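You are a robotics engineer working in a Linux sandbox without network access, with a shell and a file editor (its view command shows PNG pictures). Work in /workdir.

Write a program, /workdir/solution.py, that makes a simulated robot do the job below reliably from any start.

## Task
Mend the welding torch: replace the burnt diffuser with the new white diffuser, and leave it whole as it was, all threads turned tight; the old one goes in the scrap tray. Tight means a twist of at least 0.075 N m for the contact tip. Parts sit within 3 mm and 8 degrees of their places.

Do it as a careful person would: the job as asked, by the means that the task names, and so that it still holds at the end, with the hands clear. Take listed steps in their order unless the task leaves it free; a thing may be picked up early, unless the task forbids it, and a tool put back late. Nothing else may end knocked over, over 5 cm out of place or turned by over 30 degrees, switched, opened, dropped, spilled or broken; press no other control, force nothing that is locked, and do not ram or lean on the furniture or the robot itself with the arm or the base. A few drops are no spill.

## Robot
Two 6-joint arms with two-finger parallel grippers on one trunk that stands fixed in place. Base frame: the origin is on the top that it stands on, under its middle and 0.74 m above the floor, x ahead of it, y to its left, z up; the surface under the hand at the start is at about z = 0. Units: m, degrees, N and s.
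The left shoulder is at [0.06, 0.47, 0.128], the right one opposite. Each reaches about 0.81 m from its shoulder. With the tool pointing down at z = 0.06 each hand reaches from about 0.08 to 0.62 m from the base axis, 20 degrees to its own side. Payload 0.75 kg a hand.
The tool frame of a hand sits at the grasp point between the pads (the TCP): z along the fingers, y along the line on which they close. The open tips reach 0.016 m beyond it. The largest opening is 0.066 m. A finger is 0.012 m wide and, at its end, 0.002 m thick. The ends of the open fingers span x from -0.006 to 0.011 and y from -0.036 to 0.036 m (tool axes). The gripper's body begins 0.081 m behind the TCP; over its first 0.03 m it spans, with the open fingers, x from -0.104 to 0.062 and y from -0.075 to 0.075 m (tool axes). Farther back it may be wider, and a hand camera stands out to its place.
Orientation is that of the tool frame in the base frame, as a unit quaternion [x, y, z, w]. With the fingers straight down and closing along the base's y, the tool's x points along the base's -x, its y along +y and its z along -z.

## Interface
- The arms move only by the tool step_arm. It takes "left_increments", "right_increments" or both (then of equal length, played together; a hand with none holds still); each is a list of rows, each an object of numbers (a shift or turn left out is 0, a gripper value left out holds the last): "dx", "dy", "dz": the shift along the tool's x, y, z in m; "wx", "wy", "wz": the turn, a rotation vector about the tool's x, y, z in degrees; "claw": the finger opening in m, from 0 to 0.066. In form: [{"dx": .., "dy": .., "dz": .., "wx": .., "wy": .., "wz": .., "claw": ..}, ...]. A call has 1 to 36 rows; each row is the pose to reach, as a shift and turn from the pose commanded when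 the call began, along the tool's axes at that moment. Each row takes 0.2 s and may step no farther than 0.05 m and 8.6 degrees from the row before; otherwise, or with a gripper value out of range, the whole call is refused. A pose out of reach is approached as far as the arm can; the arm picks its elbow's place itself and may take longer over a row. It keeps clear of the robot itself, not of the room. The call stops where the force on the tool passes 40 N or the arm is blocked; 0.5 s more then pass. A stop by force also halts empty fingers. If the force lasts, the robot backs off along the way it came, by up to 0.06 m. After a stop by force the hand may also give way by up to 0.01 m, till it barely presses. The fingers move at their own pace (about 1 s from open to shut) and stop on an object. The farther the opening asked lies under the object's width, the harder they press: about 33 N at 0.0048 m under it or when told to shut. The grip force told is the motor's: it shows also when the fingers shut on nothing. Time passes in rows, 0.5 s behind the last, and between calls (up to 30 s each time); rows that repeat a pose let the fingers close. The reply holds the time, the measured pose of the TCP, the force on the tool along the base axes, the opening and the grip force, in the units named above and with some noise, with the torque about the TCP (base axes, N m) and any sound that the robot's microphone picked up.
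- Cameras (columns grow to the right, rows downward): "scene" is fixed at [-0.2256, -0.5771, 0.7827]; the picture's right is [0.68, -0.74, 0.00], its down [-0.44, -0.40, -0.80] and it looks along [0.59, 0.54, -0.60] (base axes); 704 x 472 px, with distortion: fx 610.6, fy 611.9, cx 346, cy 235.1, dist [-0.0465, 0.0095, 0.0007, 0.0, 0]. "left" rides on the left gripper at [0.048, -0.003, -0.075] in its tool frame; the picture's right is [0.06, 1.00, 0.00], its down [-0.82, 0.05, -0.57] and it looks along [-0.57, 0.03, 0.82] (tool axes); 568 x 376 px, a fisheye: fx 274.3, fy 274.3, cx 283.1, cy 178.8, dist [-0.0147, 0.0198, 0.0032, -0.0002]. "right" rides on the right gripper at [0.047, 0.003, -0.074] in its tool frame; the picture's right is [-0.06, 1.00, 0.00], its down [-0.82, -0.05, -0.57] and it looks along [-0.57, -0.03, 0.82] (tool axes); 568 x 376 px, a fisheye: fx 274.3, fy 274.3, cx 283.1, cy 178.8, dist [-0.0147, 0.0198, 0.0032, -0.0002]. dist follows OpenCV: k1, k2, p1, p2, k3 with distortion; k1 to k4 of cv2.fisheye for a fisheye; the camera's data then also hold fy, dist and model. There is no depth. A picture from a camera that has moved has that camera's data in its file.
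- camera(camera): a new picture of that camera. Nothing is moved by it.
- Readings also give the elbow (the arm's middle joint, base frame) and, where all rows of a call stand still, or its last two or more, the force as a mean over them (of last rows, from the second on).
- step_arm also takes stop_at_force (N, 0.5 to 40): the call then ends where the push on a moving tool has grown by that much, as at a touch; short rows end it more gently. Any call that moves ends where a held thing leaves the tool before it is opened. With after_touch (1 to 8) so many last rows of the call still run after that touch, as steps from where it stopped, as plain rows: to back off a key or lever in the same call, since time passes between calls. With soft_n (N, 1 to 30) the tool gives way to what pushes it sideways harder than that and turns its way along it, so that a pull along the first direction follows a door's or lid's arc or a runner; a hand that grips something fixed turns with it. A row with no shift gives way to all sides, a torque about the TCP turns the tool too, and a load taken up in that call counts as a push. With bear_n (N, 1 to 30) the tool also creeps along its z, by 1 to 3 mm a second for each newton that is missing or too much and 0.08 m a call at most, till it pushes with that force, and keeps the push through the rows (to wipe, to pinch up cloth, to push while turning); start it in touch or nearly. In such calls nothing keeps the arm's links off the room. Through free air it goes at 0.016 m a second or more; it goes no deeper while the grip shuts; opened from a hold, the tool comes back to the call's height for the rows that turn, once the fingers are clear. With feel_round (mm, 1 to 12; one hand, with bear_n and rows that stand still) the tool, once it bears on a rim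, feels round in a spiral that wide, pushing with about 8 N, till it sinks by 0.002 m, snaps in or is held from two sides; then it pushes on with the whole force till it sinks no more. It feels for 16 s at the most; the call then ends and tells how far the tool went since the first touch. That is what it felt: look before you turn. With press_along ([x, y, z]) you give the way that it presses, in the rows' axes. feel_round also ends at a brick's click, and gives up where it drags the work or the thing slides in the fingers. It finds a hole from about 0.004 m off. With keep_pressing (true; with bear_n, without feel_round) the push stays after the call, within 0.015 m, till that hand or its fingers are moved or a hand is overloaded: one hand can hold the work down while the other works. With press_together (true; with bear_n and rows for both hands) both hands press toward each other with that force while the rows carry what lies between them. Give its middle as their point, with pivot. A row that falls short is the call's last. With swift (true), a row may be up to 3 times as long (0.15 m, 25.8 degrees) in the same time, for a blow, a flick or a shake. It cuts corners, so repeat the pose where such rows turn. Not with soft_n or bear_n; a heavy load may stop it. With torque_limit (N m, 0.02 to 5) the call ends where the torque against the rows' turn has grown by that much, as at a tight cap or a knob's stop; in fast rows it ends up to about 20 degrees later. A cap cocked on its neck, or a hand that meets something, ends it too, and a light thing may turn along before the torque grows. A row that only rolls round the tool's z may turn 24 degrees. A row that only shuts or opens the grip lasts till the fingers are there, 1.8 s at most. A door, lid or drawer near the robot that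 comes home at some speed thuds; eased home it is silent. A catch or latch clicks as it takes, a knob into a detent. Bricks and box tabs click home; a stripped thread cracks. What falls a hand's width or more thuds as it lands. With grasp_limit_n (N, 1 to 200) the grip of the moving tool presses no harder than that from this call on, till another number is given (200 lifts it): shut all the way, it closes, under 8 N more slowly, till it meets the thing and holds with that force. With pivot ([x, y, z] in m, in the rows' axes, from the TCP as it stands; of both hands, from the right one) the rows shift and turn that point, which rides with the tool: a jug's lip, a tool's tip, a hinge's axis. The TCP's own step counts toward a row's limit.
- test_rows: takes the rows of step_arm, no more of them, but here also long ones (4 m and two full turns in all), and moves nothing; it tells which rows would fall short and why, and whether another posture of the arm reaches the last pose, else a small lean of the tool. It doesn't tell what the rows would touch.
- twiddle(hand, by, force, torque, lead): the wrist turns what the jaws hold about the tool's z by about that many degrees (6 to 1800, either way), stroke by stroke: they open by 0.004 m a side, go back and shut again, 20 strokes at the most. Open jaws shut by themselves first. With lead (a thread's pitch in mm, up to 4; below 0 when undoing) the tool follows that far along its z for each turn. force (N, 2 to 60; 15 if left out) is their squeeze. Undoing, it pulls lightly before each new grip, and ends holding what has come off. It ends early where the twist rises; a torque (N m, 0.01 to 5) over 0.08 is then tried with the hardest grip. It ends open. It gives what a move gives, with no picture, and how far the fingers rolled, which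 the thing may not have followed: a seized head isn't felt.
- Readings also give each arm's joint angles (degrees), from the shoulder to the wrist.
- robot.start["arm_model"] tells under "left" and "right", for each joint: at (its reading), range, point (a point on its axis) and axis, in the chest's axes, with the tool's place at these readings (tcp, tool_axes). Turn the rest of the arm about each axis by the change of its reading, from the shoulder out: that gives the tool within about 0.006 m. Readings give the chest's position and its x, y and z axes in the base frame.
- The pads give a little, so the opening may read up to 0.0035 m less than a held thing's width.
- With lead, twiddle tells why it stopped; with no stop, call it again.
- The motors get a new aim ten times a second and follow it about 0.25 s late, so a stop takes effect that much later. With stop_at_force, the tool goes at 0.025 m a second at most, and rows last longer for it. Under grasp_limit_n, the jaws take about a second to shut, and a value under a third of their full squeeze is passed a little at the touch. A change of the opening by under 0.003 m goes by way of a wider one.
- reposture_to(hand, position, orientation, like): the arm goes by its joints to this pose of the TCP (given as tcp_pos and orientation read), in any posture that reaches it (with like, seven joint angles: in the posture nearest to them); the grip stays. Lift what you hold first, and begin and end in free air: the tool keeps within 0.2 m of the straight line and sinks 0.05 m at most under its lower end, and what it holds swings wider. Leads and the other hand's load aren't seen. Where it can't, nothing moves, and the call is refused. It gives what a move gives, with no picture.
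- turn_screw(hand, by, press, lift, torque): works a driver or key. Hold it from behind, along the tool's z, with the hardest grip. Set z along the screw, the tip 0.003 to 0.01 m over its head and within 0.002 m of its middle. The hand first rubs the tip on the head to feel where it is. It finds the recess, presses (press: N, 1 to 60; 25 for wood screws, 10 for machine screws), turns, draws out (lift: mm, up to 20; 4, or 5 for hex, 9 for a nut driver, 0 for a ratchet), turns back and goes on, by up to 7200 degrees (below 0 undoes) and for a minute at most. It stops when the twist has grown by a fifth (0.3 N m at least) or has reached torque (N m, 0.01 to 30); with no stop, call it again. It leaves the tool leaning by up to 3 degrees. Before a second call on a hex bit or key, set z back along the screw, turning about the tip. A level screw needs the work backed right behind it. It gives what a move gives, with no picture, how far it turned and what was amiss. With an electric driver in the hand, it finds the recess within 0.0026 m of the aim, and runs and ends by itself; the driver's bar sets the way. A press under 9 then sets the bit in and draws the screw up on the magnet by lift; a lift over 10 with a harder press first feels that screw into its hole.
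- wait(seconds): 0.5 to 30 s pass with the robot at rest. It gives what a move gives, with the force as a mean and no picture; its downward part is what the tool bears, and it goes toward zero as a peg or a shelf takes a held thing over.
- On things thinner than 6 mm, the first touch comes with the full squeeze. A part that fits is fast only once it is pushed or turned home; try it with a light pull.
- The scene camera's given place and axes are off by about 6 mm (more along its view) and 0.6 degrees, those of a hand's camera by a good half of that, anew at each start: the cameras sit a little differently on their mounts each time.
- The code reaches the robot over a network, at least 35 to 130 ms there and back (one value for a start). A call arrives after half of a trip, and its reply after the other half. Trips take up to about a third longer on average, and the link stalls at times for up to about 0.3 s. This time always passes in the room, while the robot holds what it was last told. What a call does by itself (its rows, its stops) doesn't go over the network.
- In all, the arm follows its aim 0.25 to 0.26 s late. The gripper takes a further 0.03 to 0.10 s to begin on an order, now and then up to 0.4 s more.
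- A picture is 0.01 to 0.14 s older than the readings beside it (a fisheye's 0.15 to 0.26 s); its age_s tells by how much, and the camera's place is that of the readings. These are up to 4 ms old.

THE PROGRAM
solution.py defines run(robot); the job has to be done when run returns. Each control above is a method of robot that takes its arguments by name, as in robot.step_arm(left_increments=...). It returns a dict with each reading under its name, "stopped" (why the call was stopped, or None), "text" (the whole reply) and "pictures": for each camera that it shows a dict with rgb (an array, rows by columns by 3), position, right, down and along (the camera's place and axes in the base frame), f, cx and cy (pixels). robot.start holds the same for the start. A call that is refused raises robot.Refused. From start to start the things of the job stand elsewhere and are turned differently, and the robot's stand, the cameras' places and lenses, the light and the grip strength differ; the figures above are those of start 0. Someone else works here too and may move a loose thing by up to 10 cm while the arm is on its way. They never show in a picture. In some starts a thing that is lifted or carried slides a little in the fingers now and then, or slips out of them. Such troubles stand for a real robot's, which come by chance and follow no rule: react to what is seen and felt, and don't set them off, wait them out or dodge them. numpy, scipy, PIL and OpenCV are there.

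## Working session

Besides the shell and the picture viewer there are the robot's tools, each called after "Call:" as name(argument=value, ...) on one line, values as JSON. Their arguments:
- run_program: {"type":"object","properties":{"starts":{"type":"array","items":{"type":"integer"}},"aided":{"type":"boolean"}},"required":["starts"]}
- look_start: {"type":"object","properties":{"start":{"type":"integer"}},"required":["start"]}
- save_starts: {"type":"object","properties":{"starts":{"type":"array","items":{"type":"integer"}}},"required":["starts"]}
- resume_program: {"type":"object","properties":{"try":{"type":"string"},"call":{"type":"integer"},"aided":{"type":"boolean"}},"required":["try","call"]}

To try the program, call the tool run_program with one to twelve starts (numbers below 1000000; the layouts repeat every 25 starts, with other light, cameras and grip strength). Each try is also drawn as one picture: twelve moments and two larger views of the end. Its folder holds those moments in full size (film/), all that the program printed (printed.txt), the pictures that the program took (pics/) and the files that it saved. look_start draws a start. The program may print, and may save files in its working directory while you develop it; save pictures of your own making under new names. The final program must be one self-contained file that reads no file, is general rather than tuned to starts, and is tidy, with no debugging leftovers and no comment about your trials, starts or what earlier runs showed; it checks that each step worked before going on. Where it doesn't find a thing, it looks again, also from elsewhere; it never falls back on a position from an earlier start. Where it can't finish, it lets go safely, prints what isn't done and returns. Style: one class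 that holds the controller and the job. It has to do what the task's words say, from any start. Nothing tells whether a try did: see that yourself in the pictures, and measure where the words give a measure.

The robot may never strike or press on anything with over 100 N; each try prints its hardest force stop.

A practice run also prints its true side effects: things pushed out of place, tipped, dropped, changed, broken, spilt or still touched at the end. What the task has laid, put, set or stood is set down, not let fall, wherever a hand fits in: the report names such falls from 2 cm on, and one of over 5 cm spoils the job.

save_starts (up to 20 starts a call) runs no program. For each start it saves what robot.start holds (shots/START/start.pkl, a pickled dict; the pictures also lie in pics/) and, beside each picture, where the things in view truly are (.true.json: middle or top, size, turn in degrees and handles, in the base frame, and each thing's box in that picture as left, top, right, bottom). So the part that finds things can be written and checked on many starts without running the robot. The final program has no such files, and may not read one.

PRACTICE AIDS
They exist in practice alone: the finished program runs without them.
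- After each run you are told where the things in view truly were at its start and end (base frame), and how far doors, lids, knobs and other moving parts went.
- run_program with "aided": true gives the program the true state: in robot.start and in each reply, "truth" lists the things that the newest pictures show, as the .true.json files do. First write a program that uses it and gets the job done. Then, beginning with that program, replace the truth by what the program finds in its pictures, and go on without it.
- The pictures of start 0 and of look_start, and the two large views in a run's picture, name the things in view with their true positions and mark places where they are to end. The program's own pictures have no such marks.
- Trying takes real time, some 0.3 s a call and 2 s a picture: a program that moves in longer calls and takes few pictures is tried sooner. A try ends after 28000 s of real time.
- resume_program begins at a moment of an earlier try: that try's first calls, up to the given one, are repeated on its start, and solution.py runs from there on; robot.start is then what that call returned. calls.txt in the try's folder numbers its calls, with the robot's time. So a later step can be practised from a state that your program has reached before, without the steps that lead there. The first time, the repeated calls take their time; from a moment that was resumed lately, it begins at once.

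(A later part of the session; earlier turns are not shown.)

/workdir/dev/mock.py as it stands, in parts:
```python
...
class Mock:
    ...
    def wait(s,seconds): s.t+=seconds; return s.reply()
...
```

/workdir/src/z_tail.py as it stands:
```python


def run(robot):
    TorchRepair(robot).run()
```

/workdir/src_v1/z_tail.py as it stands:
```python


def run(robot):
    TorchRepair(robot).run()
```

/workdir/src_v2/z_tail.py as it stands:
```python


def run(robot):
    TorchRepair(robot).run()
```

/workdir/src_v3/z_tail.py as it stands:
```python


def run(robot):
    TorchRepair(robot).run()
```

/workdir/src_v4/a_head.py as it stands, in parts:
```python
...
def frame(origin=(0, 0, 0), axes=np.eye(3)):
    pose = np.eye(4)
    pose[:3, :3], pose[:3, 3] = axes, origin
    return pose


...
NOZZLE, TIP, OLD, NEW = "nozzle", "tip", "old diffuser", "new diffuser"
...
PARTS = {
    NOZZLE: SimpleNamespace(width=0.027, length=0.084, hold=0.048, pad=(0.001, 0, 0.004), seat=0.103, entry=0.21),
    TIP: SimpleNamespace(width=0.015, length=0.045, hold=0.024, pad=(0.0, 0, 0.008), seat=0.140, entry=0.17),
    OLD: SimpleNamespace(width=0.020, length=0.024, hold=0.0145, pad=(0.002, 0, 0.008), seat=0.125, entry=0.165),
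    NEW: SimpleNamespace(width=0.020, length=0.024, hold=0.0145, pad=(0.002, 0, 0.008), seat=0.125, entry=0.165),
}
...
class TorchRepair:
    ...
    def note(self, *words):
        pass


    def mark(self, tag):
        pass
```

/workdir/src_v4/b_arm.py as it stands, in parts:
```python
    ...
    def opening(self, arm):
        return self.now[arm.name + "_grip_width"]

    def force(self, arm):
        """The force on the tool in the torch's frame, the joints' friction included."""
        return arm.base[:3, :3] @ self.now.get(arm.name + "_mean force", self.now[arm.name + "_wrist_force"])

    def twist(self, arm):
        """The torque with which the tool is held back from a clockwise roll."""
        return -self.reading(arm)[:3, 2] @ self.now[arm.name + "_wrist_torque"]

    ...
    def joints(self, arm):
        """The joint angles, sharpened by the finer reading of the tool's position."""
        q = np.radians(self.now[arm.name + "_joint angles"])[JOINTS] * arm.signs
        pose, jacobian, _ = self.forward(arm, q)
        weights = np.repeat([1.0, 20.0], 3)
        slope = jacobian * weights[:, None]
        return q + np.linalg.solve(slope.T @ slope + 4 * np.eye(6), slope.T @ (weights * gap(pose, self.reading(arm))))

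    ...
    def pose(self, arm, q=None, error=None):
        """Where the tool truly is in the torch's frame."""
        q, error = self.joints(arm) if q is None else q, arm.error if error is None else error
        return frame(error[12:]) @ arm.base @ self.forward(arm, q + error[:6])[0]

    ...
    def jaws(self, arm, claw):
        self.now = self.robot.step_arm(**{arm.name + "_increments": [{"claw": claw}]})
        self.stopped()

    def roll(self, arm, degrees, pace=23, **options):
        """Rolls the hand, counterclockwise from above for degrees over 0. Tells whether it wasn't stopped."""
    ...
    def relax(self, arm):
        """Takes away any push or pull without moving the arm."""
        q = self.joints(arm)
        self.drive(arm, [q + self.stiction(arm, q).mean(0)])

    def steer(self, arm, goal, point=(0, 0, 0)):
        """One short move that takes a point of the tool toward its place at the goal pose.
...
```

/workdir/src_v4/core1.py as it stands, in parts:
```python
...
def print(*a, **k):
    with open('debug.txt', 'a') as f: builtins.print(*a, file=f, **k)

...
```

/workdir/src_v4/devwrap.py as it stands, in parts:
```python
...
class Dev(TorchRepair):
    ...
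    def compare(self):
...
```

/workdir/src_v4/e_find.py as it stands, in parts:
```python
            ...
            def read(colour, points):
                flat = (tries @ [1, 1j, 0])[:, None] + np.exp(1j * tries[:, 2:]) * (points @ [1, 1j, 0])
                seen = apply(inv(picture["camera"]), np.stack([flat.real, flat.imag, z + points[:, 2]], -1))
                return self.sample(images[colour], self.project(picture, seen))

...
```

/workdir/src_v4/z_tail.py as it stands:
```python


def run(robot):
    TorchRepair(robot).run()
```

View /workdir/runs/027_start36/film.png

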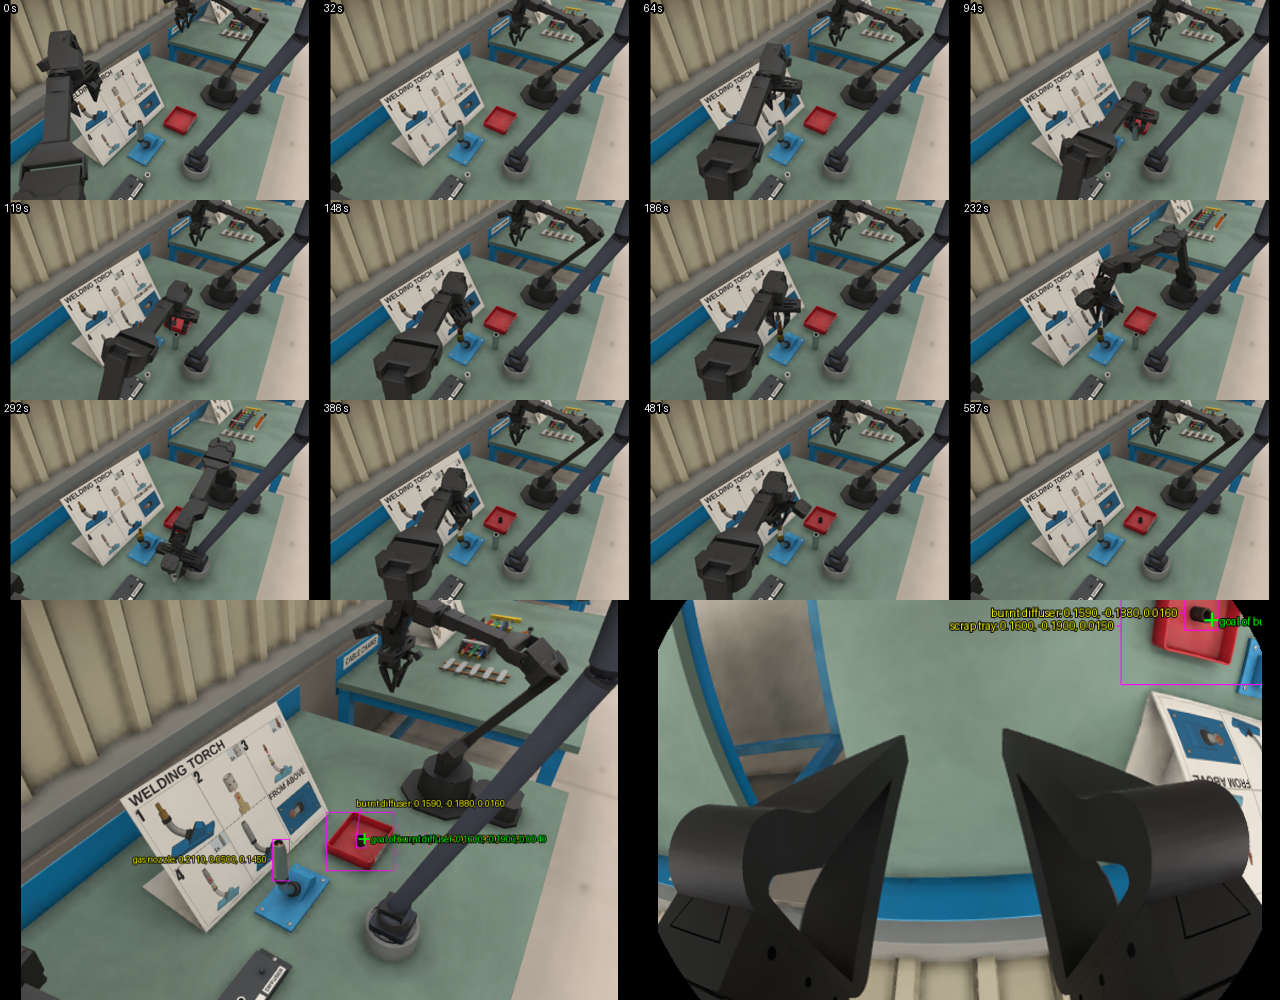

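```bash
cd /workdir && sed -n 300,345p runs/027_start36/calls.txt | awk '{printf "%s:%s:%s ",$1,$2,$4}'; echo; cat > dev/e17.py <<'EOF'
# after tightening: let go, grip again, measure the undoing twist, then tighten again in small steps
_wind = Dev.wind
def wind(self, arm, stroke):
    if not _wind(self, arm, stroke): return False
    self.mark("tight")
    self.relax(arm); self.jaws(arm, PARTS[TIP].width + 0.011); self.now = self.robot.wait(seconds=2); self.compare()
    self.jaws(arm, 0.0); self.note("regrip", self.opening(arm))
    def sweep(tag, steps, stop=None):
        out = []
        for d in steps:
            self.roll(arm, d); out.append(f"{np.degrees(q0 - self.joints(arm)[5]):.0f}:{self.twist(arm):.2f}")
            if stop and abs(self.twist(arm)) > stop: break
        self.note("SWEEP", tag, *out)
    q0 = self.joints(arm)[5]
    sweep("undo", [1.0] * 8 + [3] * 14 + [8] * 10, 0.4)
    sweep("again", [-8] * 6 + [-3] * 60, 0.26)
    raise SystemExit
Dev.wind = wind
EOF
python3 dev/build.py dev dev/e17.py
```

```text
300:428.4:step_arm 301:432.9:step_arm 302:433.8:step_arm 303:434.7:step_arm 304:436.5:step_arm 305:438.2:step_arm 306:439.4:step_arm 307:440.3:step_arm 308:444.9:step_arm 309:449.4:step_arm 310:450.2:step_arm 311:451.2:step_arm 312:452.9:step_arm 313:454.8:step_arm 314:455.9:step_arm 315:460.9:step_arm 316:465.4:step_arm 317:466.2:step_arm 318:467.1:step_arm 319:468.9:step_arm 320:470.7:step_arm 321:471.8:step_arm 322:476.4:step_arm 323:480.9:step_arm 324:481.7:step_arm 325:482.6:step_arm 326:484.4:step_arm 327:486.1:step_arm 328:487.1:step_arm 329:491.8:step_arm 330:492.6:reposture_to 331:493.4:reposture_to 332:494.1:step_arm 333:494.9:step_arm 334:495.6:step_arm 335:496.4:step_arm 336:497.1:step_arm 337:498.0:step_arm 338:498.7:step_arm 339:499.5:step_arm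 340:500.2:step_arm 341:501.2:step_arm 342:502.4:step_arm 343:503.5:step_arm 344:504.7:step_arm 345:507.2:step_arm 
1650 lines
```

Call:
run_program(starts=[17,21,24,28,33,36,26,2], aided=true)

```text
start 17: the program ran to its end; ended at 577 s after 406 calls; force stops 0; side effects: torch tip is still touched; picture: runs/028_start17/film.png
truly, at the start (base frame, m): white diffuser middle [0.297, 0.293, 0.012], turned 52.0 degrees; contact tip middle [0.26, 0.15, 0.163], turned -90.0 degrees; gas nozzle middle [0.26, 0.15, 0.145], turned -90.0 degrees; torch scrap top [0.21, -0.09, 0.004], turned -90.0 degrees; torch leaflet middle [0.478, 0.271, 0.133], turned -106.0 degrees
truly, at the end (base frame, m): white diffuser middle [0.26, 0.15, 0.137], turned -21.0 degrees; contact tip middle [0.26, 0.15, 0.163], turned 149.0 degrees; gas nozzle middle [0.303, 0.249, 0.042], turned -70.0 degrees; burnt diffuser middle [0.21, -0.088, 0.016], turned -39.0 degrees; torch scrap top [0.21, -0.09, 0.004], turned -90.0 degrees; torch leaflet middle [0.478, 0.271, 0.133], turned -106.0 degrees; scrap tray middle [0.21, -0.09, 0.015], turned -90.0 degrees
^^
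  File "solution.py", line 1519, in run
    self.keep_on()
    ~~~~~~~~~~~~^^
  File "solution.py", line 1522, in keep_on
    while not self.attempt(self.mend):
              ~~~~~~~~~~~~^^^^^^^^^^^
  File "solution.py", line 1509, in attempt
    step(*arguments)
    ~~~~^^^^^^^^^^^^
  File "solution.py", line 1468, in mend
    self.screw_in(self.turner)
    ~~~~~~~~~~~~~^^^^^^^^^^^^^
  File "solution.py", line 1396, in screw_in
    if self.wind(arm, 240 if count else 120):
       ~~~~~~~~~^^^^^^^^^^^^^^^^^^^^^^^^^^^^
  File "solution.py", line 1648, in wind
    raise SystemExit
SystemExit

start 21: the program ran to its end; ended at 619 s after 471 calls; force stops 0; side effects: torch tip is still touched; picture: runs/028_start21/film.png
truly, at the start (base frame, m): white diffuser middle [0.273, 0.214, 0.026], turned 166.0 degrees; contact tip middle [0.31, 0.1, 0.163], turned -90.0 degrees; gas nozzle middle [0.31, 0.1, 0.145], turned -90.0 degrees; torch scrap top [0.26, -0.14, 0.004], turned -90.0 degrees; torch leaflet middle [0.484, 0.173, 0.133], turned -88.0 degrees
truly, at the end (base frame, m): white diffuser middle [0.31, 0.1, 0.137], turned 108.0 degrees; contact tip middle [0.31, 0.1, 0.163], turned 142.0 degrees; gas nozzle middle [0.127, -0.069, 0.042], turned -106.0 degrees; burnt diffuser middle [0.259, -0.139, 0.016], turned -100.0 degrees; torch scrap top [0.26, -0.14, 0.004], turned -90.0 degrees; torch leaflet middle [0.484, 0.173, 0.133], turned -88.0 degrees; scrap tray middle [0.26, -0.14, 0.015], turned -90.0 degrees
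^^
  File "solution.py", line 1519, in run
    self.keep_on()
    ~~~~~~~~~~~~^^
  File "solution.py", line 1522, in keep_on
    while not self.attempt(self.mend):
              ~~~~~~~~~~~~^^^^^^^^^^^
  File "solution.py", line 1509, in attempt
    step(*arguments)
    ~~~~^^^^^^^^^^^^
  File "solution.py", line 1468, in mend
    self.screw_in(self.turner)
    ~~~~~~~~~~~~~^^^^^^^^^^^^^
  File "solution.py", line 1396, in screw_in
    if self.wind(arm, 240 if count else 120):
       ~~~~~~~~~^^^^^^^^^^^^^^^^^^^^^^^^^^^^
  File "solution.py", line 1648, in wind
    raise SystemExit
SystemExit

start 24: the program ran to its end; ended at 597 s after 436 calls; force stops 0; side effects: torch tip is still touched; picture: runs/028_start24/film.png
truly, at the start (base frame, m): white diffuser middle [0.387, 0.251, 0.012], turned -161.0 degrees; contact tip middle [0.36, 0.05, 0.163], turned -90.0 degrees; gas nozzle middle [0.36, 0.05, 0.145], turned -90.0 degrees; torch scrap top [0.31, -0.19, 0.004], turned -90.0 degrees; torch leaflet middle [0.528, 0.017, 0.133], turned -86.0 degrees; scrap tray middle [0.31, -0.19, 0.015], turned -90.0 degrees
truly, at the end (base frame, m): white diffuser middle [0.36, 0.05, 0.137], turned -150.0 degrees; contact tip middle [0.36, 0.05, 0.163], turned 143.0 degrees; gas nozzle middle [0.247, -0.007, 0.042], turned -100.0 degrees; burnt diffuser middle [0.311, -0.186, 0.016], turned -150.0 degrees; torch scrap top [0.31, -0.19, 0.004], turned -90.0 degrees; torch leaflet middle [0.528, 0.017, 0.133], turned -86.0 degrees; scrap tray middle [0.31, -0.19, 0.015], turned -90.0 degrees
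^^
  File "solution.py", line 1519, in run
    self.keep_on()
    ~~~~~~~~~~~~^^
  File "solution.py", line 1522, in keep_on
    while not self.attempt(self.mend):
              ~~~~~~~~~~~~^^^^^^^^^^^
  File "solution.py", line 1509, in attempt
    step(*arguments)
    ~~~~^^^^^^^^^^^^
  File "solution.py", line 1468, in mend
    self.screw_in(self.turner)
    ~~~~~~~~~~~~~^^^^^^^^^^^^^
  File "solution.py", line 1396, in screw_in
    if self.wind(arm, 240 if count else 120):
       ~~~~~~~~~^^^^^^^^^^^^^^^^^^^^^^^^^^^^
  File "solution.py", line 1648, in wind
    raise SystemExit
SystemExit

start 28: the program ran to its end; ended at 544 s after 377 calls; force stops 0; side effects: torch tip is still touched; picture: runs/028_start28/film.png
truly, at the start (base frame, m): white diffuser middle [0.325, 0.04, 0.02], turned -46.0 degrees; contact tip middle [0.36, 0.05, 0.163], turned -90.0 degrees; gas nozzle middle [0.36, 0.05, 0.145], turned -90.0 degrees; torch scrap top [0.31, -0.19, 0.004], turned -90.0 degrees; scrap tray middle [0.31, -0.19, 0.015], turned -90.0 degrees; torch leaflet middle [0.529, 0.002, 0.133], turned -79.0 degrees
truly, at the end (base frame, m): white diffuser middle [0.36, 0.051, 0.137], turned 85.0 degrees; contact tip middle [0.36, 0.05, 0.163], turned 107.0 degrees; gas nozzle middle [0.192, 0.158, 0.042], turned -113.0 degrees; burnt diffuser middle [0.31, -0.189, 0.016], turned -109.0 degrees; torch scrap top [0.31, -0.19, 0.004], turned -90.0 degrees; torch leaflet middle [0.529, 0.002, 0.133], turned -79.0 degrees; scrap tray middle [0.31, -0.19, 0.015], turned -90.0 degrees
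^^
  File "solution.py", line 1519, in run
    self.keep_on()
    ~~~~~~~~~~~~^^
  File "solution.py", line 1522, in keep_on
    while not self.attempt(self.mend):
              ~~~~~~~~~~~~^^^^^^^^^^^
  File "solution.py", line 1509, in attempt
    step(*arguments)
    ~~~~^^^^^^^^^^^^
  File "solution.py", line 1468, in mend
    self.screw_in(self.turner)
    ~~~~~~~~~~~~~^^^^^^^^^^^^^
  File "solution.py", line 1396, in screw_in
    if self.wind(arm, 240 if count else 120):
       ~~~~~~~~~^^^^^^^^^^^^^^^^^^^^^^^^^^^^
  File "solution.py", line 1648, in wind
    raise SystemExit
SystemExit

start 33: the program ran to its end; ended at 578 s after 407 calls; force stops 0; side effects: torch tip is still touched; picture: runs/028_start33/film.png
truly, at the start (base frame, m): white diffuser middle [0.332, 0.058, 0.012], turned 23.0 degrees; contact tip middle [0.26, 0.05, 0.163], turned -90.0 degrees; gas nozzle middle [0.26, 0.05, 0.145], turned -90.0 degrees; torch scrap top [0.21, -0.19, 0.004], turned -90.0 degrees; torch leaflet middle [0.468, 0.172, 0.133], turned -87.0 degrees; scrap tray middle [0.21, -0.19, 0.015], turned -90.0 degrees
truly, at the end (base frame, m): white diffuser middle [0.26, 0.05, 0.137], turned 164.0 degrees; contact tip middle [0.26, 0.05, 0.163], turned 149.0 degrees; gas nozzle middle [0.313, 0.156, 0.042], turned -70.0 degrees; burnt diffuser middle [0.211, -0.187, 0.016], turned -88.0 degrees; torch scrap top [0.21, -0.19, 0.004], turned -90.0 degrees; torch leaflet middle [0.468, 0.172, 0.133], turned -87.0 degrees; scrap tray middle [0.21, -0.19, 0.015], turned -90.0 degrees
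^^
  File "solution.py", line 1519, in run
    self.keep_on()
    ~~~~~~~~~~~~^^
  File "solution.py", line 1522, in keep_on
    while not self.attempt(self.mend):
              ~~~~~~~~~~~~^^^^^^^^^^^
  File "solution.py", line 1509, in attempt
    step(*arguments)
    ~~~~^^^^^^^^^^^^
  File "solution.py", line 1468, in mend
    self.screw_in(self.turner)
    ~~~~~~~~~~~~~^^^^^^^^^^^^^
  File "solution.py", line 1396, in screw_in
    if self.wind(arm, 240 if count else 120):
       ~~~~~~~~~^^^^^^^^^^^^^^^^^^^^^^^^^^^^
  File "solution.py", line 1648, in wind
    raise SystemExit
SystemExit

start 36: the program ran to its end; ended at 546 s after 397 calls; force stops 0; side effects: torch tip is still touched; picture: runs/028_start36/film.png
truly, at the start (base frame, m): white diffuser middle [0.132, 0.126, 0.012], turned -156.0 degrees; contact tip middle [0.21, 0.05, 0.163], turned -90.0 degrees; gas nozzle middle [0.21, 0.05, 0.145], turned -90.0 degrees; torch scrap top [0.16, -0.19, 0.004], turned -90.0 degrees; torch leaflet middle [0.385, -0.041, 0.133], turned -94.0 degrees; scrap tray middle [0.16, -0.19, 0.015], turned -90.0 degrees
truly, at the end (base frame, m): white diffuser middle [0.21, 0.05, 0.137], turned -172.0 degrees; contact tip middle [0.21, 0.05, 0.163], turned 128.0 degrees; gas nozzle middle [0.109, -0.047, 0.042], turned -97.0 degrees; burnt diffuser middle [0.159, -0.188, 0.016], turned -89.0 degrees; torch scrap top [0.16, -0.19, 0.004], turned -90.0 degrees; torch leaflet middle [0.385, -0.041, 0.133], turned -94.0 degrees; scrap tray middle [0.16, -0.19, 0.015], turned -90.0 degrees
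^^
  File "solution.py", line 1519, in run
    self.keep_on()
    ~~~~~~~~~~~~^^
  File "solution.py", line 1522, in keep_on
    while not self.attempt(self.mend):
              ~~~~~~~~~~~~^^^^^^^^^^^
  File "solution.py", line 1509, in attempt
    step(*arguments)
    ~~~~^^^^^^^^^^^^
  File "solution.py", line 1468, in mend
    self.screw_in(self.turner)
    ~~~~~~~~~~~~~^^^^^^^^^^^^^
  File "solution.py", line 1396, in screw_in
    if self.wind(arm, 240 if count else 120):
       ~~~~~~~~~^^^^^^^^^^^^^^^^^^^^^^^^^^^^
  File "solution.py", line 1648, in wind
    raise SystemExit
SystemExit

start 26: the program ran to its end; ended at 541 s after 380 calls; force stops 0; side effects: torch tip is still touched; picture: runs/028_start26/film.png
truly, at the start (base frame, m): white diffuser middle [0.253, 0.089, 0.012], turned -171.0 degrees; contact tip middle [0.31, 0.05, 0.163], turned -90.0 degrees; gas nozzle middle [0.31, 0.05, 0.145], turned -90.0 degrees; torch scrap top [0.26, -0.19, 0.004], turned -90.0 degrees; scrap tray middle [0.26, -0.19, 0.015], turned -90.0 degrees; torch leaflet middle [0.512, -0.027, 0.133], turned -105.0 degrees
truly, at the end (base frame, m): white diffuser middle [0.31, 0.05, 0.137], turned -96.0 degrees; contact tip middle [0.31, 0.05, 0.163], turned 149.0 degrees; gas nozzle middle [0.396, 0.187, 0.042], turned -70.0 degrees; burnt diffuser middle [0.26, -0.189, 0.016], turned -91.0 degrees; torch scrap top [0.26, -0.19, 0.004], turned -90.0 degrees; torch leaflet middle [0.512, -0.027, 0.133], turned -105.0 degrees; scrap tray middle [0.26, -0.19, 0.015], turned -90.0 degrees
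^^
  File "solution.py", line 1519, in run
    self.keep_on()
    ~~~~~~~~~~~~^^
  File "solution.py", line 1522, in keep_on
    while not self.attempt(self.mend):
              ~~~~~~~~~~~~^^^^^^^^^^^
  File "solution.py", line 1509, in attempt
    step(*arguments)
    ~~~~^^^^^^^^^^^^
  File "solution.py", line 1468, in mend
    self.screw_in(self.turner)
    ~~~~~~~~~~~~~^^^^^^^^^^^^^
  File "solution.py", line 1396, in screw_in
    if self.wind(arm, 240 if count else 120):
       ~~~~~~~~~^^^^^^^^^^^^^^^^^^^^^^^^^^^^
  File "solution.py", line 1648, in wind
    raise SystemExit
SystemExit

start 2: the program ran to its end; ended at 631 s after 415 calls; force stops 0; side effects: torch tip is still touched; picture: runs/028_start2/film.png
truly, at the start (base frame, m): white diffuser middle [0.335, 0.137, 0.02], turned 96.0 degrees; contact tip middle [0.31, 0.15, 0.163], turned -90.0 degrees; gas nozzle middle [0.31, 0.15, 0.145], turned -90.0 degrees; torch scrap top [0.26, -0.09, 0.004], turned -90.0 degrees; torch leaflet middle [0.523, 0.208, 0.133], turned -91.0 degrees
truly, at the end (base frame, m): white diffuser middle [0.31, 0.15, 0.137], turned -54.0 degrees; contact tip middle [0.31, 0.15, 0.163], turned 149.0 degrees; gas nozzle middle [0.368, 0.255, 0.042], turned -84.0 degrees; burnt diffuser middle [0.262, -0.088, 0.016], turned 118.0 degrees; torch scrap top [0.26, -0.09, 0.004], turned -90.0 degrees; torch leaflet middle [0.523, 0.208, 0.133], turned -91.0 degrees; scrap tray middle [0.26, -0.09, 0.015], turned -90.0 degrees
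^^
  File "solution.py", line 1519, in run
    self.keep_on()
    ~~~~~~~~~~~~^^
  File "solution.py", line 1522, in keep_on
    while not self.attempt(self.mend):
              ~~~~~~~~~~~~^^^^^^^^^^^
  File "solution.py", line 1509, in attempt
    step(*arguments)
    ~~~~^^^^^^^^^^^^
  File "solution.py", line 1468, in mend
    self.screw_in(self.turner)
    ~~~~~~~~~~~~~^^^^^^^^^^^^^
  File "solution.py", line 1396, in screw_in
    if self.wind(arm, 240 if count else 120):
       ~~~~~~~~~^^^^^^^^^^^^^^^^^^^^^^^^^^^^
  File "solution.py", line 1648, in wind
    raise SystemExit
SystemExit
```

```bash
cd /workdir; for k in 17 21 24 28 33 36 26 2; do echo "== $k"; grep -E "wind|creep" runs/028_start$k/debug.txt | sed 's/^\[[0-9]* [0-9]*s\] *//' | tail -n +7 | tr '\n' ';' | sed 's/creep //g' | cut -c1-330; echo; grep -E "SWEEP|regrip|REFUSED|trouble" runs/028_start$k/debug.txt | sed 's/0\././g' | cut -c1-560; done
```

```text
== 17
wind 240 True -4.2 -0.039;126.4 0.296;    if self.wind(arm, 240 if count else 120):;  File "solution.py", line 1648, in wind;

[340 524s] regrip .0143
[372 550s] SWEEP undo -1:-.10 -1:-.14 -2:-.17 -3:-.18 -4:-.18 -5:-.17 -7:-.01 -7:.00 -11:-.03 -14:-.05 -17:-.02 -20:-.10 -23:-.07 -25:-.06 -29:-.04 -32:-.02 -35:-.07 -38:-.02 -41:-.01 -44:-.05 -47:-.03 -49:-.04 -58:-.00 -65:.01 -74:-.00 -82:.01 -90:-.04 -98:-.02 -106:-.05 -114:-.04 -122:-.02 -130:-.01
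[406 577s] SWEEP again -123:.01 -114:.01 -107:.05 -98:.03 -90:-.03 -83:.04 -79:.02 -76:-.02 -73:.07 -70:.05 -67:.04 -64:.02 -61:.01 -58:.02 -55:.04 -52:.01 -49:.05 -46:.06 -43:-.00 -40:.03 -37:.01 -34:.02 -32:.05 -28:.03 -26:.05 -23:.07 -20:.09 -16:.06 -13:-.00 -10:.07 -8:.05 -5:.11 -2:.21 0:.29
== 21
wind 240 True 9.3 -0.011;113.1 0.016;115.3 0.025;117.2 0.067;119.3 0.037;121.3 0.037;123.2 -0.003;wind 117 True -12.2 0.02;133.5 0.327;    if self.wind(arm, 240 if count else 120):;  File "solution.py", line 1648, in wind;

[405 569s] regrip .0142
[437 593s] SWEEP undo -1:-.06 -1:-.12 -2:-.12 -4:-.01 -5:-.02 -6:.02 -7:-.02 -8:-.00 -11:-.01 -14:-.00 -17:-.03 -20:-.02 -23:-.06 -26:-.09 -29:-.10 -32:-.05 -35:-.05 -38:-.05 -41:-.05 -44:-.01 -47:-.02 -50:-.05 -58:-.03 -66:-.06 -73:-.03 -82:-.02 -89:-.03 -97:-.04 -106:-.05 -113:-.08 -121:-.04 -130:-.02
[471 619s] SWEEP again -123:.04 -114:-.01 -106:.01 -98:.02 -90:.01 -82:.04 -79:.03 -76:.04 -73:.02 -70:.04 -67:.03 -64:.01 -61:.02 -58:.00 -55:.03 -52:.02 -50:.04 -47:.04 -43:.05 -40:.07 -37:.04 -35:.03 -31:.07 -29:.07 -26:.07 -23:.11 -20:.05 -17:.03 -13:.03 -10:-.00 -7:.03 -4:.07 -2:.21 1:.29
== 24
wind 240 True -17.5 0.022;132.0 0.346;    if self.wind(arm, 240 if count else 120):;  File "solution.py", line 1648, in wind;

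[370 546s] regrip .0142
[402 571s] SWEEP undo -1:-.02 -1:-.11 -2:-.13 -4:-.04 -4:-.04 -6:-.04 -7:-.03 -8:-.03 -11:-.05 -14:-.08 -17:-.05 -20:-.06 -23:-.02 -26:-.03 -29:-.02 -31:-.07 -34:-.06 -38:-.06 -40:-.04 -43:-.03 -47:-.05 -50:-.03 -58:-.04 -65:-.04 -74:-.01 -82:-.02 -90:-.01 -97:-.05 -106:-.01 -113:.00 -121:-.06 -130:-.02
[436 597s] SWEEP again -123:-.02 -114:.03 -106:.03 -98:.01 -91:.05 -83:.01 -79:.00 -76:-.02 -73:-.02 -71:.03 -67:.03 -64:-.02 -61:.00 -58:.03 -55:.03 -53:.00 -50:.03 -46:.00 -43:.04 -41:.01 -38:.03 -34:.02 -31:.05 -29:.01 -25:.05 -22:.09 -19:.01 -16:.04 -13:.02 -11:.03 -7:.03 -4:.01 -2:.22 0:.35
== 28
wind 240 True -94.7 0.079;211.4 0.248;    if self.wind(arm, 240 if count else 120):;  File "solution.py", line 1648, in wind;

[326 504s] regrip .0141
[358 529s] SWEEP undo -0:-.17 -1:-.26 -2:-.24 -3:-.20 -4:-.20 -5:-.16 -6:-.13 -7:-.12 -10:-.10 -13:-.11 -16:-.09 -19:-.09 -23:-.05 -25:-.06 -29:-.04 -31:-.02 -34:-.02 -37:-.03 -41:-.04 -43:-.02 -46:-.17 -49:-.06 -57:-.03 -65:-.06 -73:-.02 -81:-.00 -89:-.07 -97:-.06 -105:-.05 -114:-.07 -121:-.02 -129:-.04
[377 544s] SWEEP again -123:.03 -115:.05 -106:.02 -99:.14 -91:.14 -82:.03 -79:.02 -76:.02 -73:.06 -70:.04 -67:.03 -64:.05 -61:.02 -58:.06 -55:.03 -52:.03 -49:.05 -46:.09 -44:.37
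== 33
wind 240 True 12.4 -0.071;112.0 0.135;113.9 0.114;115.8 0.158;117.8 0.153;119.8 0.156;121.8 0.176;123.5 0.207;125.2 0.369;    if self.wind(arm, 240 if count else 120):;  File "solution.py", line 1648, in wind;

[341 528s] regrip .0143
[373 552s] SWEEP undo -1:-.05 -1:-.12 -2:-.17 -3:-.15 -4:-.13 -5:-.16 -6:-.16 -7:-.17 -10:-.17 -13:-.13 -16:-.10 -19:-.08 -23:-.07 -26:-.01 -29:-.06 -32:-.03 -35:-.01 -38:-.04 -41:-.04 -44:-.05 -47:-.04 -50:-.06 -58:.02 -66:-.02 -73:.02 -82:-.05 -90:-.06 -98:.01 -106:-.01 -114:-.04 -122:-.02 -130:-.02
[407 578s] SWEEP again -122:.01 -114:.03 -107:.03 -98:.02 -91:.02 -83:.02 -79:.02 -76:.08 -73:.04 -71:.00 -68:.01 -64:.00 -61:.01 -58:.03 -55:.07 -53:.01 -49:.00 -47:.06 -43:.00 -41:.02 -37:.04 -34:.05 -31:.03 -28:-.01 -26:.08 -23:.02 -19:.09 -17:.13 -13:.09 -11:.18 -8:.17 -5:.15 -2:.18 0:.27
== 36
wind 240 True 14.0 -0.002;116.2 0.168;118.7 0.048;120.6 0.098;122.5 0.012;124.7 0.009;126.8 0.025;wind 113 True -17.6 0.066;147.0 0.358;    if self.wind(arm, 240 if count else 120):;  File "solution.py", line 1648, in wind;

[331 496s] regrip .0142
[363 520s] SWEEP undo -1:-.03 -2:-.11 -2:-.15 -4:.02 -5:-.02 -6:-.03 -6:-.05 -8:-.03 -11:-.04 -13:-.03 -17:-.02 -19:-.02 -23:-.05 -26:-.06 -29:-.03 -31:-.17 -34:-.12 -38:-.04 -41:-.06 -44:-.03 -47:-.06 -50:-.00 -58:-.02 -65:-.07 -73:-.04 -81:-.02 -90:-.04 -98:-.05 -106:-.09 -114:-.04 -122:-.05 -130:-.04
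[397 546s] SWEEP again -122:.00 -114:.03 -107:.03 -99:.04 -91:.04 -83:.03 -80:-.01 -76:.06 -74:.01 -70:.01 -67:.00 -65:.09 -62:.04 -59:.07 -55:.04 -53:.03 -50:.04 -47:.07 -43:.08 -40:.05 -37:.04 -35:.13 -32:.17 -28:.08 -26:.04 -23:.03 -20:-.01 -16:.04 -13:.03 -10:.02 -8:-.01 -4:.03 -2:.19 0:.42
== 26
wind 240 True 6.3 -0.011;116.2 0.147;118.2 0.157;120.2 0.146;122.1 0.196;123.7 0.279;    if self.wind(arm, 240 if count else 120):;  File "solution.py", line 1648, in wind;

[314 487s] regrip .0142
[346 514s] SWEEP undo -1:-.13 -1:-.17 -2:-.17 -3:-.16 -4:-.13 -5:-.15 -6:-.16 -7:-.20 -10:-.16 -13:-.12 -17:.00 -20:.02 -23:.01 -26:-.01 -29:-.08 -32:-.03 -35:-.03 -38:-.00 -41:-.03 -44:-.00 -47:-.07 -49:-.01 -57:-.05 -65:-.04 -74:-.07 -82:-.00 -89:-.03 -97:-.04 -106:-.01 -114:-.00 -121:-.01 -129:-.05
[380 541s] SWEEP again -122:.05 -114:.01 -107:.06 -98:.03 -90:.04 -83:.04 -79:.01 -76:.05 -73:.00 -70:.06 -68:.05 -64:.06 -62:.07 -58:.03 -55:.03 -52:.03 -49:.03 -46:.03 -43:.02 -41:.01 -37:.03 -34:.02 -31:.04 -29:.02 -25:.03 -22:.04 -19:.03 -16:.04 -14:-.01 -11:.13 -8:.17 -5:.14 -2:.16 1:.31
== 2
wind 240 True -9.7 -0.001;126.6 0.305;    if self.wind(arm, 240 if count else 120):;  File "solution.py", line 1648, in wind;

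[349 576s] regrip .0142
[381 602s] SWEEP undo -1:-.09 -1:-.17 -2:-.19 -3:-.16 -4:-.16 -5:-.16 -7:-.06 -8:-.05 -10:-.17 -14:-.04 -17:-.02 -20:-.07 -23:-.01 -26:-.01 -29:-.00 -32:-.02 -35:.02 -38:-.04 -41:-.05 -44:-.02 -47:-.05 -50:-.05 -57:-.06 -66:-.02 -73:-.02 -81:-.06 -90:-.03 -97:-.03 -106:-.02 -114:-.04 -121:-.05 -130:-.03
[415 631s] SWEEP again -122:.03 -114:.03 -107:.04 -98:.04 -90:.04 -82:.03 -79:.06 -76:.05 -73:.02 -70:.05 -67:.03 -64:.05 -61:.03 -58:.04 -55:.05 -52:.02 -49:.03 -46:.02 -43:.03 -40:.03 -37:.02 -34:.01 -31:.04 -28:.02 -25:-.01 -22:.03 -19:.03 -16:.03 -13:.03 -11:.14 -7:.10 -5:.17 -2:.21 1:.34
```

```bash
cd /workdir && grep -h MARK runs/028_start36/debug.txt runs/028_start24/debug.txt | grep "tight\|screw"; python3 -c "
import json;d=json.load(open('shots/0/pics/000_scene.true.json')) if 0 else None
import glob;f=glob.glob('shots/0/**/*scene.true.json',recursive=True)[0];print(open(f).read()[:600])"; cat > dev/e18.py <<'EOF'
def go_on(self):
    arm = self.turner; q0 = self.joints(arm)[5]
    self.relax(arm); self.jaws(arm, PARTS[TIP].width + 0.011); self.jaws(arm, 0.0)
    def sweep(tag, steps, stop=None):
        out = []
        for d in steps:
            self.roll(arm, d); f = self.force(arm)
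            out.append(f"{np.degrees(q0 - self.joints(arm)[5]):.0f}:{self.twist(arm):.2f}({f[0]:.0f},{f[1]:.0f},{f[2]:.0f})")
            if stop and abs(self.twist(arm)) > stop: break
        self.note("SWEEP", tag, *out)
    def to(angle):
        self.roll(arm, np.degrees(q0 - self.joints(arm)[5]) - angle)
    def shift(d):
        self.relax(arm); self.steer(arm, frame(d) @ self.pose(arm)); self.note("  shifted", d, (self.pose(arm)[:3, 3] * 1e3).round(1), self.force(arm).round(1))
    for d in ((0, 0, 0), (0, 0, -.001), (0, 0, -.003), (0, 0, .001), (.001, 0, 0), (-.001, 0, 0), (0, .001, 0), (0, -.001, 0)):
        to(-66); self.relax(arm); self.jaws(arm, PARTS[TIP].width + 0.008); self.jaws(arm, 0.0)
        if any(d): shift(np.array(d))
        sweep(str(d), [-4] * 22, 0.24)
Dev.go_on = go_on
EOF
python3 dev/build.py dev runs/028_start36/state_tight.pkl dev/e18.py
```

```text
[81 123s] MARK unscrew call 81 cpu 16
[241 333s] MARK screw call 241 cpu 24
[327 491s] MARK tight call 327 cpu 26
[105 154s] MARK unscrew call 105 cpu 20
[271 368s] MARK screw call 271 cpu 29
[366 540s] MARK tight call 366 cpu 30
{"time_s": 0.0, "things": [{"name": "white diffuser", "centre": [0.354, 0.126, 0.02], "size": [0.02, 0.02, 0.024], "yaw": -41.0, "tilt": 0, "foot_top_z": [0.008, 0.032], "box": [278, 263, 288, 279]}, {"name": "contact tip", "centre": [0.31, 0.15, 0.163], "size": [0.015, 0.018, 0.045], "yaw": -90.0, "tilt": 0, "foot_top_z": [0.14, 0.185]}, {"name": "gas nozzle", "centre": [0.31, 0.15, 0.145], "size": [0.027, 0.027, 0.084], "yaw": -90.0, "tilt": 0, "foot_top_z": [0.103, 0.187], "box": [242, 201, 260, 247]}, {"name": "torch scrap", "top": [0.26, -0.09, 0.004], "size": [0.124, 0.104], "yaw": -90.0
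1651 lines
```

```bash
cd /workdir && ls && ls runs | tail -20 && wc -l solution.py final_v1.py && cat dev/e18.py
```

```text
dev
final_v1.py
pics
runs
shots
solution.py
src
src_v1
src_v2
src_v3
src_v4
start0
v
027_start25
027_start26
027_start27
027_start28
027_start29
027_start30
027_start31
027_start32
027_start33
027_start34
027_start35
027_start36
028_start17
028_start2
028_start21
028_start24
028_start26
028_start28
028_start33
028_start36
  1650 solution.py
  1498 final_v1.py
  3148 total
def go_on(self):
    arm = self.turner; q0 = self.joints(arm)[5]
    self.relax(arm); self.jaws(arm, PARTS[TIP].width + 0.011); self.jaws(arm, 0.0)
    def sweep(tag, steps, stop=None):
        out = []
        for d in steps:
            self.roll(arm, d); f = self.force(arm)
            out.append(f"{np.degrees(q0 - self.joints(arm)[5]):.0f}:{self.twist(arm):.2f}({f[0]:.0f},{f[1]:.0f},{f[2]:.0f})")
            if stop and abs(self.twist(arm)) > stop: break
        self.note("SWEEP", tag, *out)
    def to(angle):
        self.roll(arm, np.degrees(q0 - self.joints(arm)[5]) - angle)
    def shift(d):
        self.relax(arm); self.steer(arm, frame(d) @ self.pose(arm)); self.note("  shifted", d, (self.pose(arm)[:3, 3] * 1e3).round(1), self.force(arm).round(1))
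    for d in ((0, 0, 0), (0, 0, -.001), (0, 0, -.003), (0, 0, .001), (.001, 0, 0), (-.001, 0, 0), (0, .001, 0), (0, -.001, 0)):
        to(-66); self.relax(arm); self.jaws(arm, PARTS[TIP].width + 0.008); self.jaws(arm, 0.0)
        if any(d): shift(np.array(d))
        sweep(str(d), [-4] * 22, 0.24)
Dev.go_on = go_on
```

Call:
resume_program(try="028_start36", call=327, aided=true)

```text
start 36: the program ran to its end; ended at 640 s after 180 calls; force stops 0; side effects: torch tip is still touched; picture: runs/029_start36/film.png
truly, at the start (base frame, m): white diffuser middle [0.132, 0.126, 0.012], turned -156.0 degrees; contact tip middle [0.21, 0.05, 0.163], turned -90.0 degrees; gas nozzle middle [0.21, 0.05, 0.145], turned -90.0 degrees; torch scrap top [0.16, -0.19, 0.004], turned -90.0 degrees; torch leaflet middle [0.385, -0.041, 0.133], turned -94.0 degrees; scrap tray middle [0.16, -0.19, 0.015], turned -90.0 degrees
truly, at the end (base frame, m): white diffuser middle [0.21, 0.05, 0.137], turned -172.0 degrees; contact tip middle [0.21, 0.05, 0.163], turned 128.0 degrees; gas nozzle middle [0.109, -0.047, 0.042], turned -97.0 degrees; burnt diffuser middle [0.159, -0.188, 0.016], turned -89.0 degrees; torch scrap top [0.16, -0.19, 0.004], turned -90.0 degrees; torch leaflet middle [0.385, -0.041, 0.133], turned -94.0 degrees; scrap tray middle [0.16, -0.19, 0.015], turned -90.0 degrees
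```

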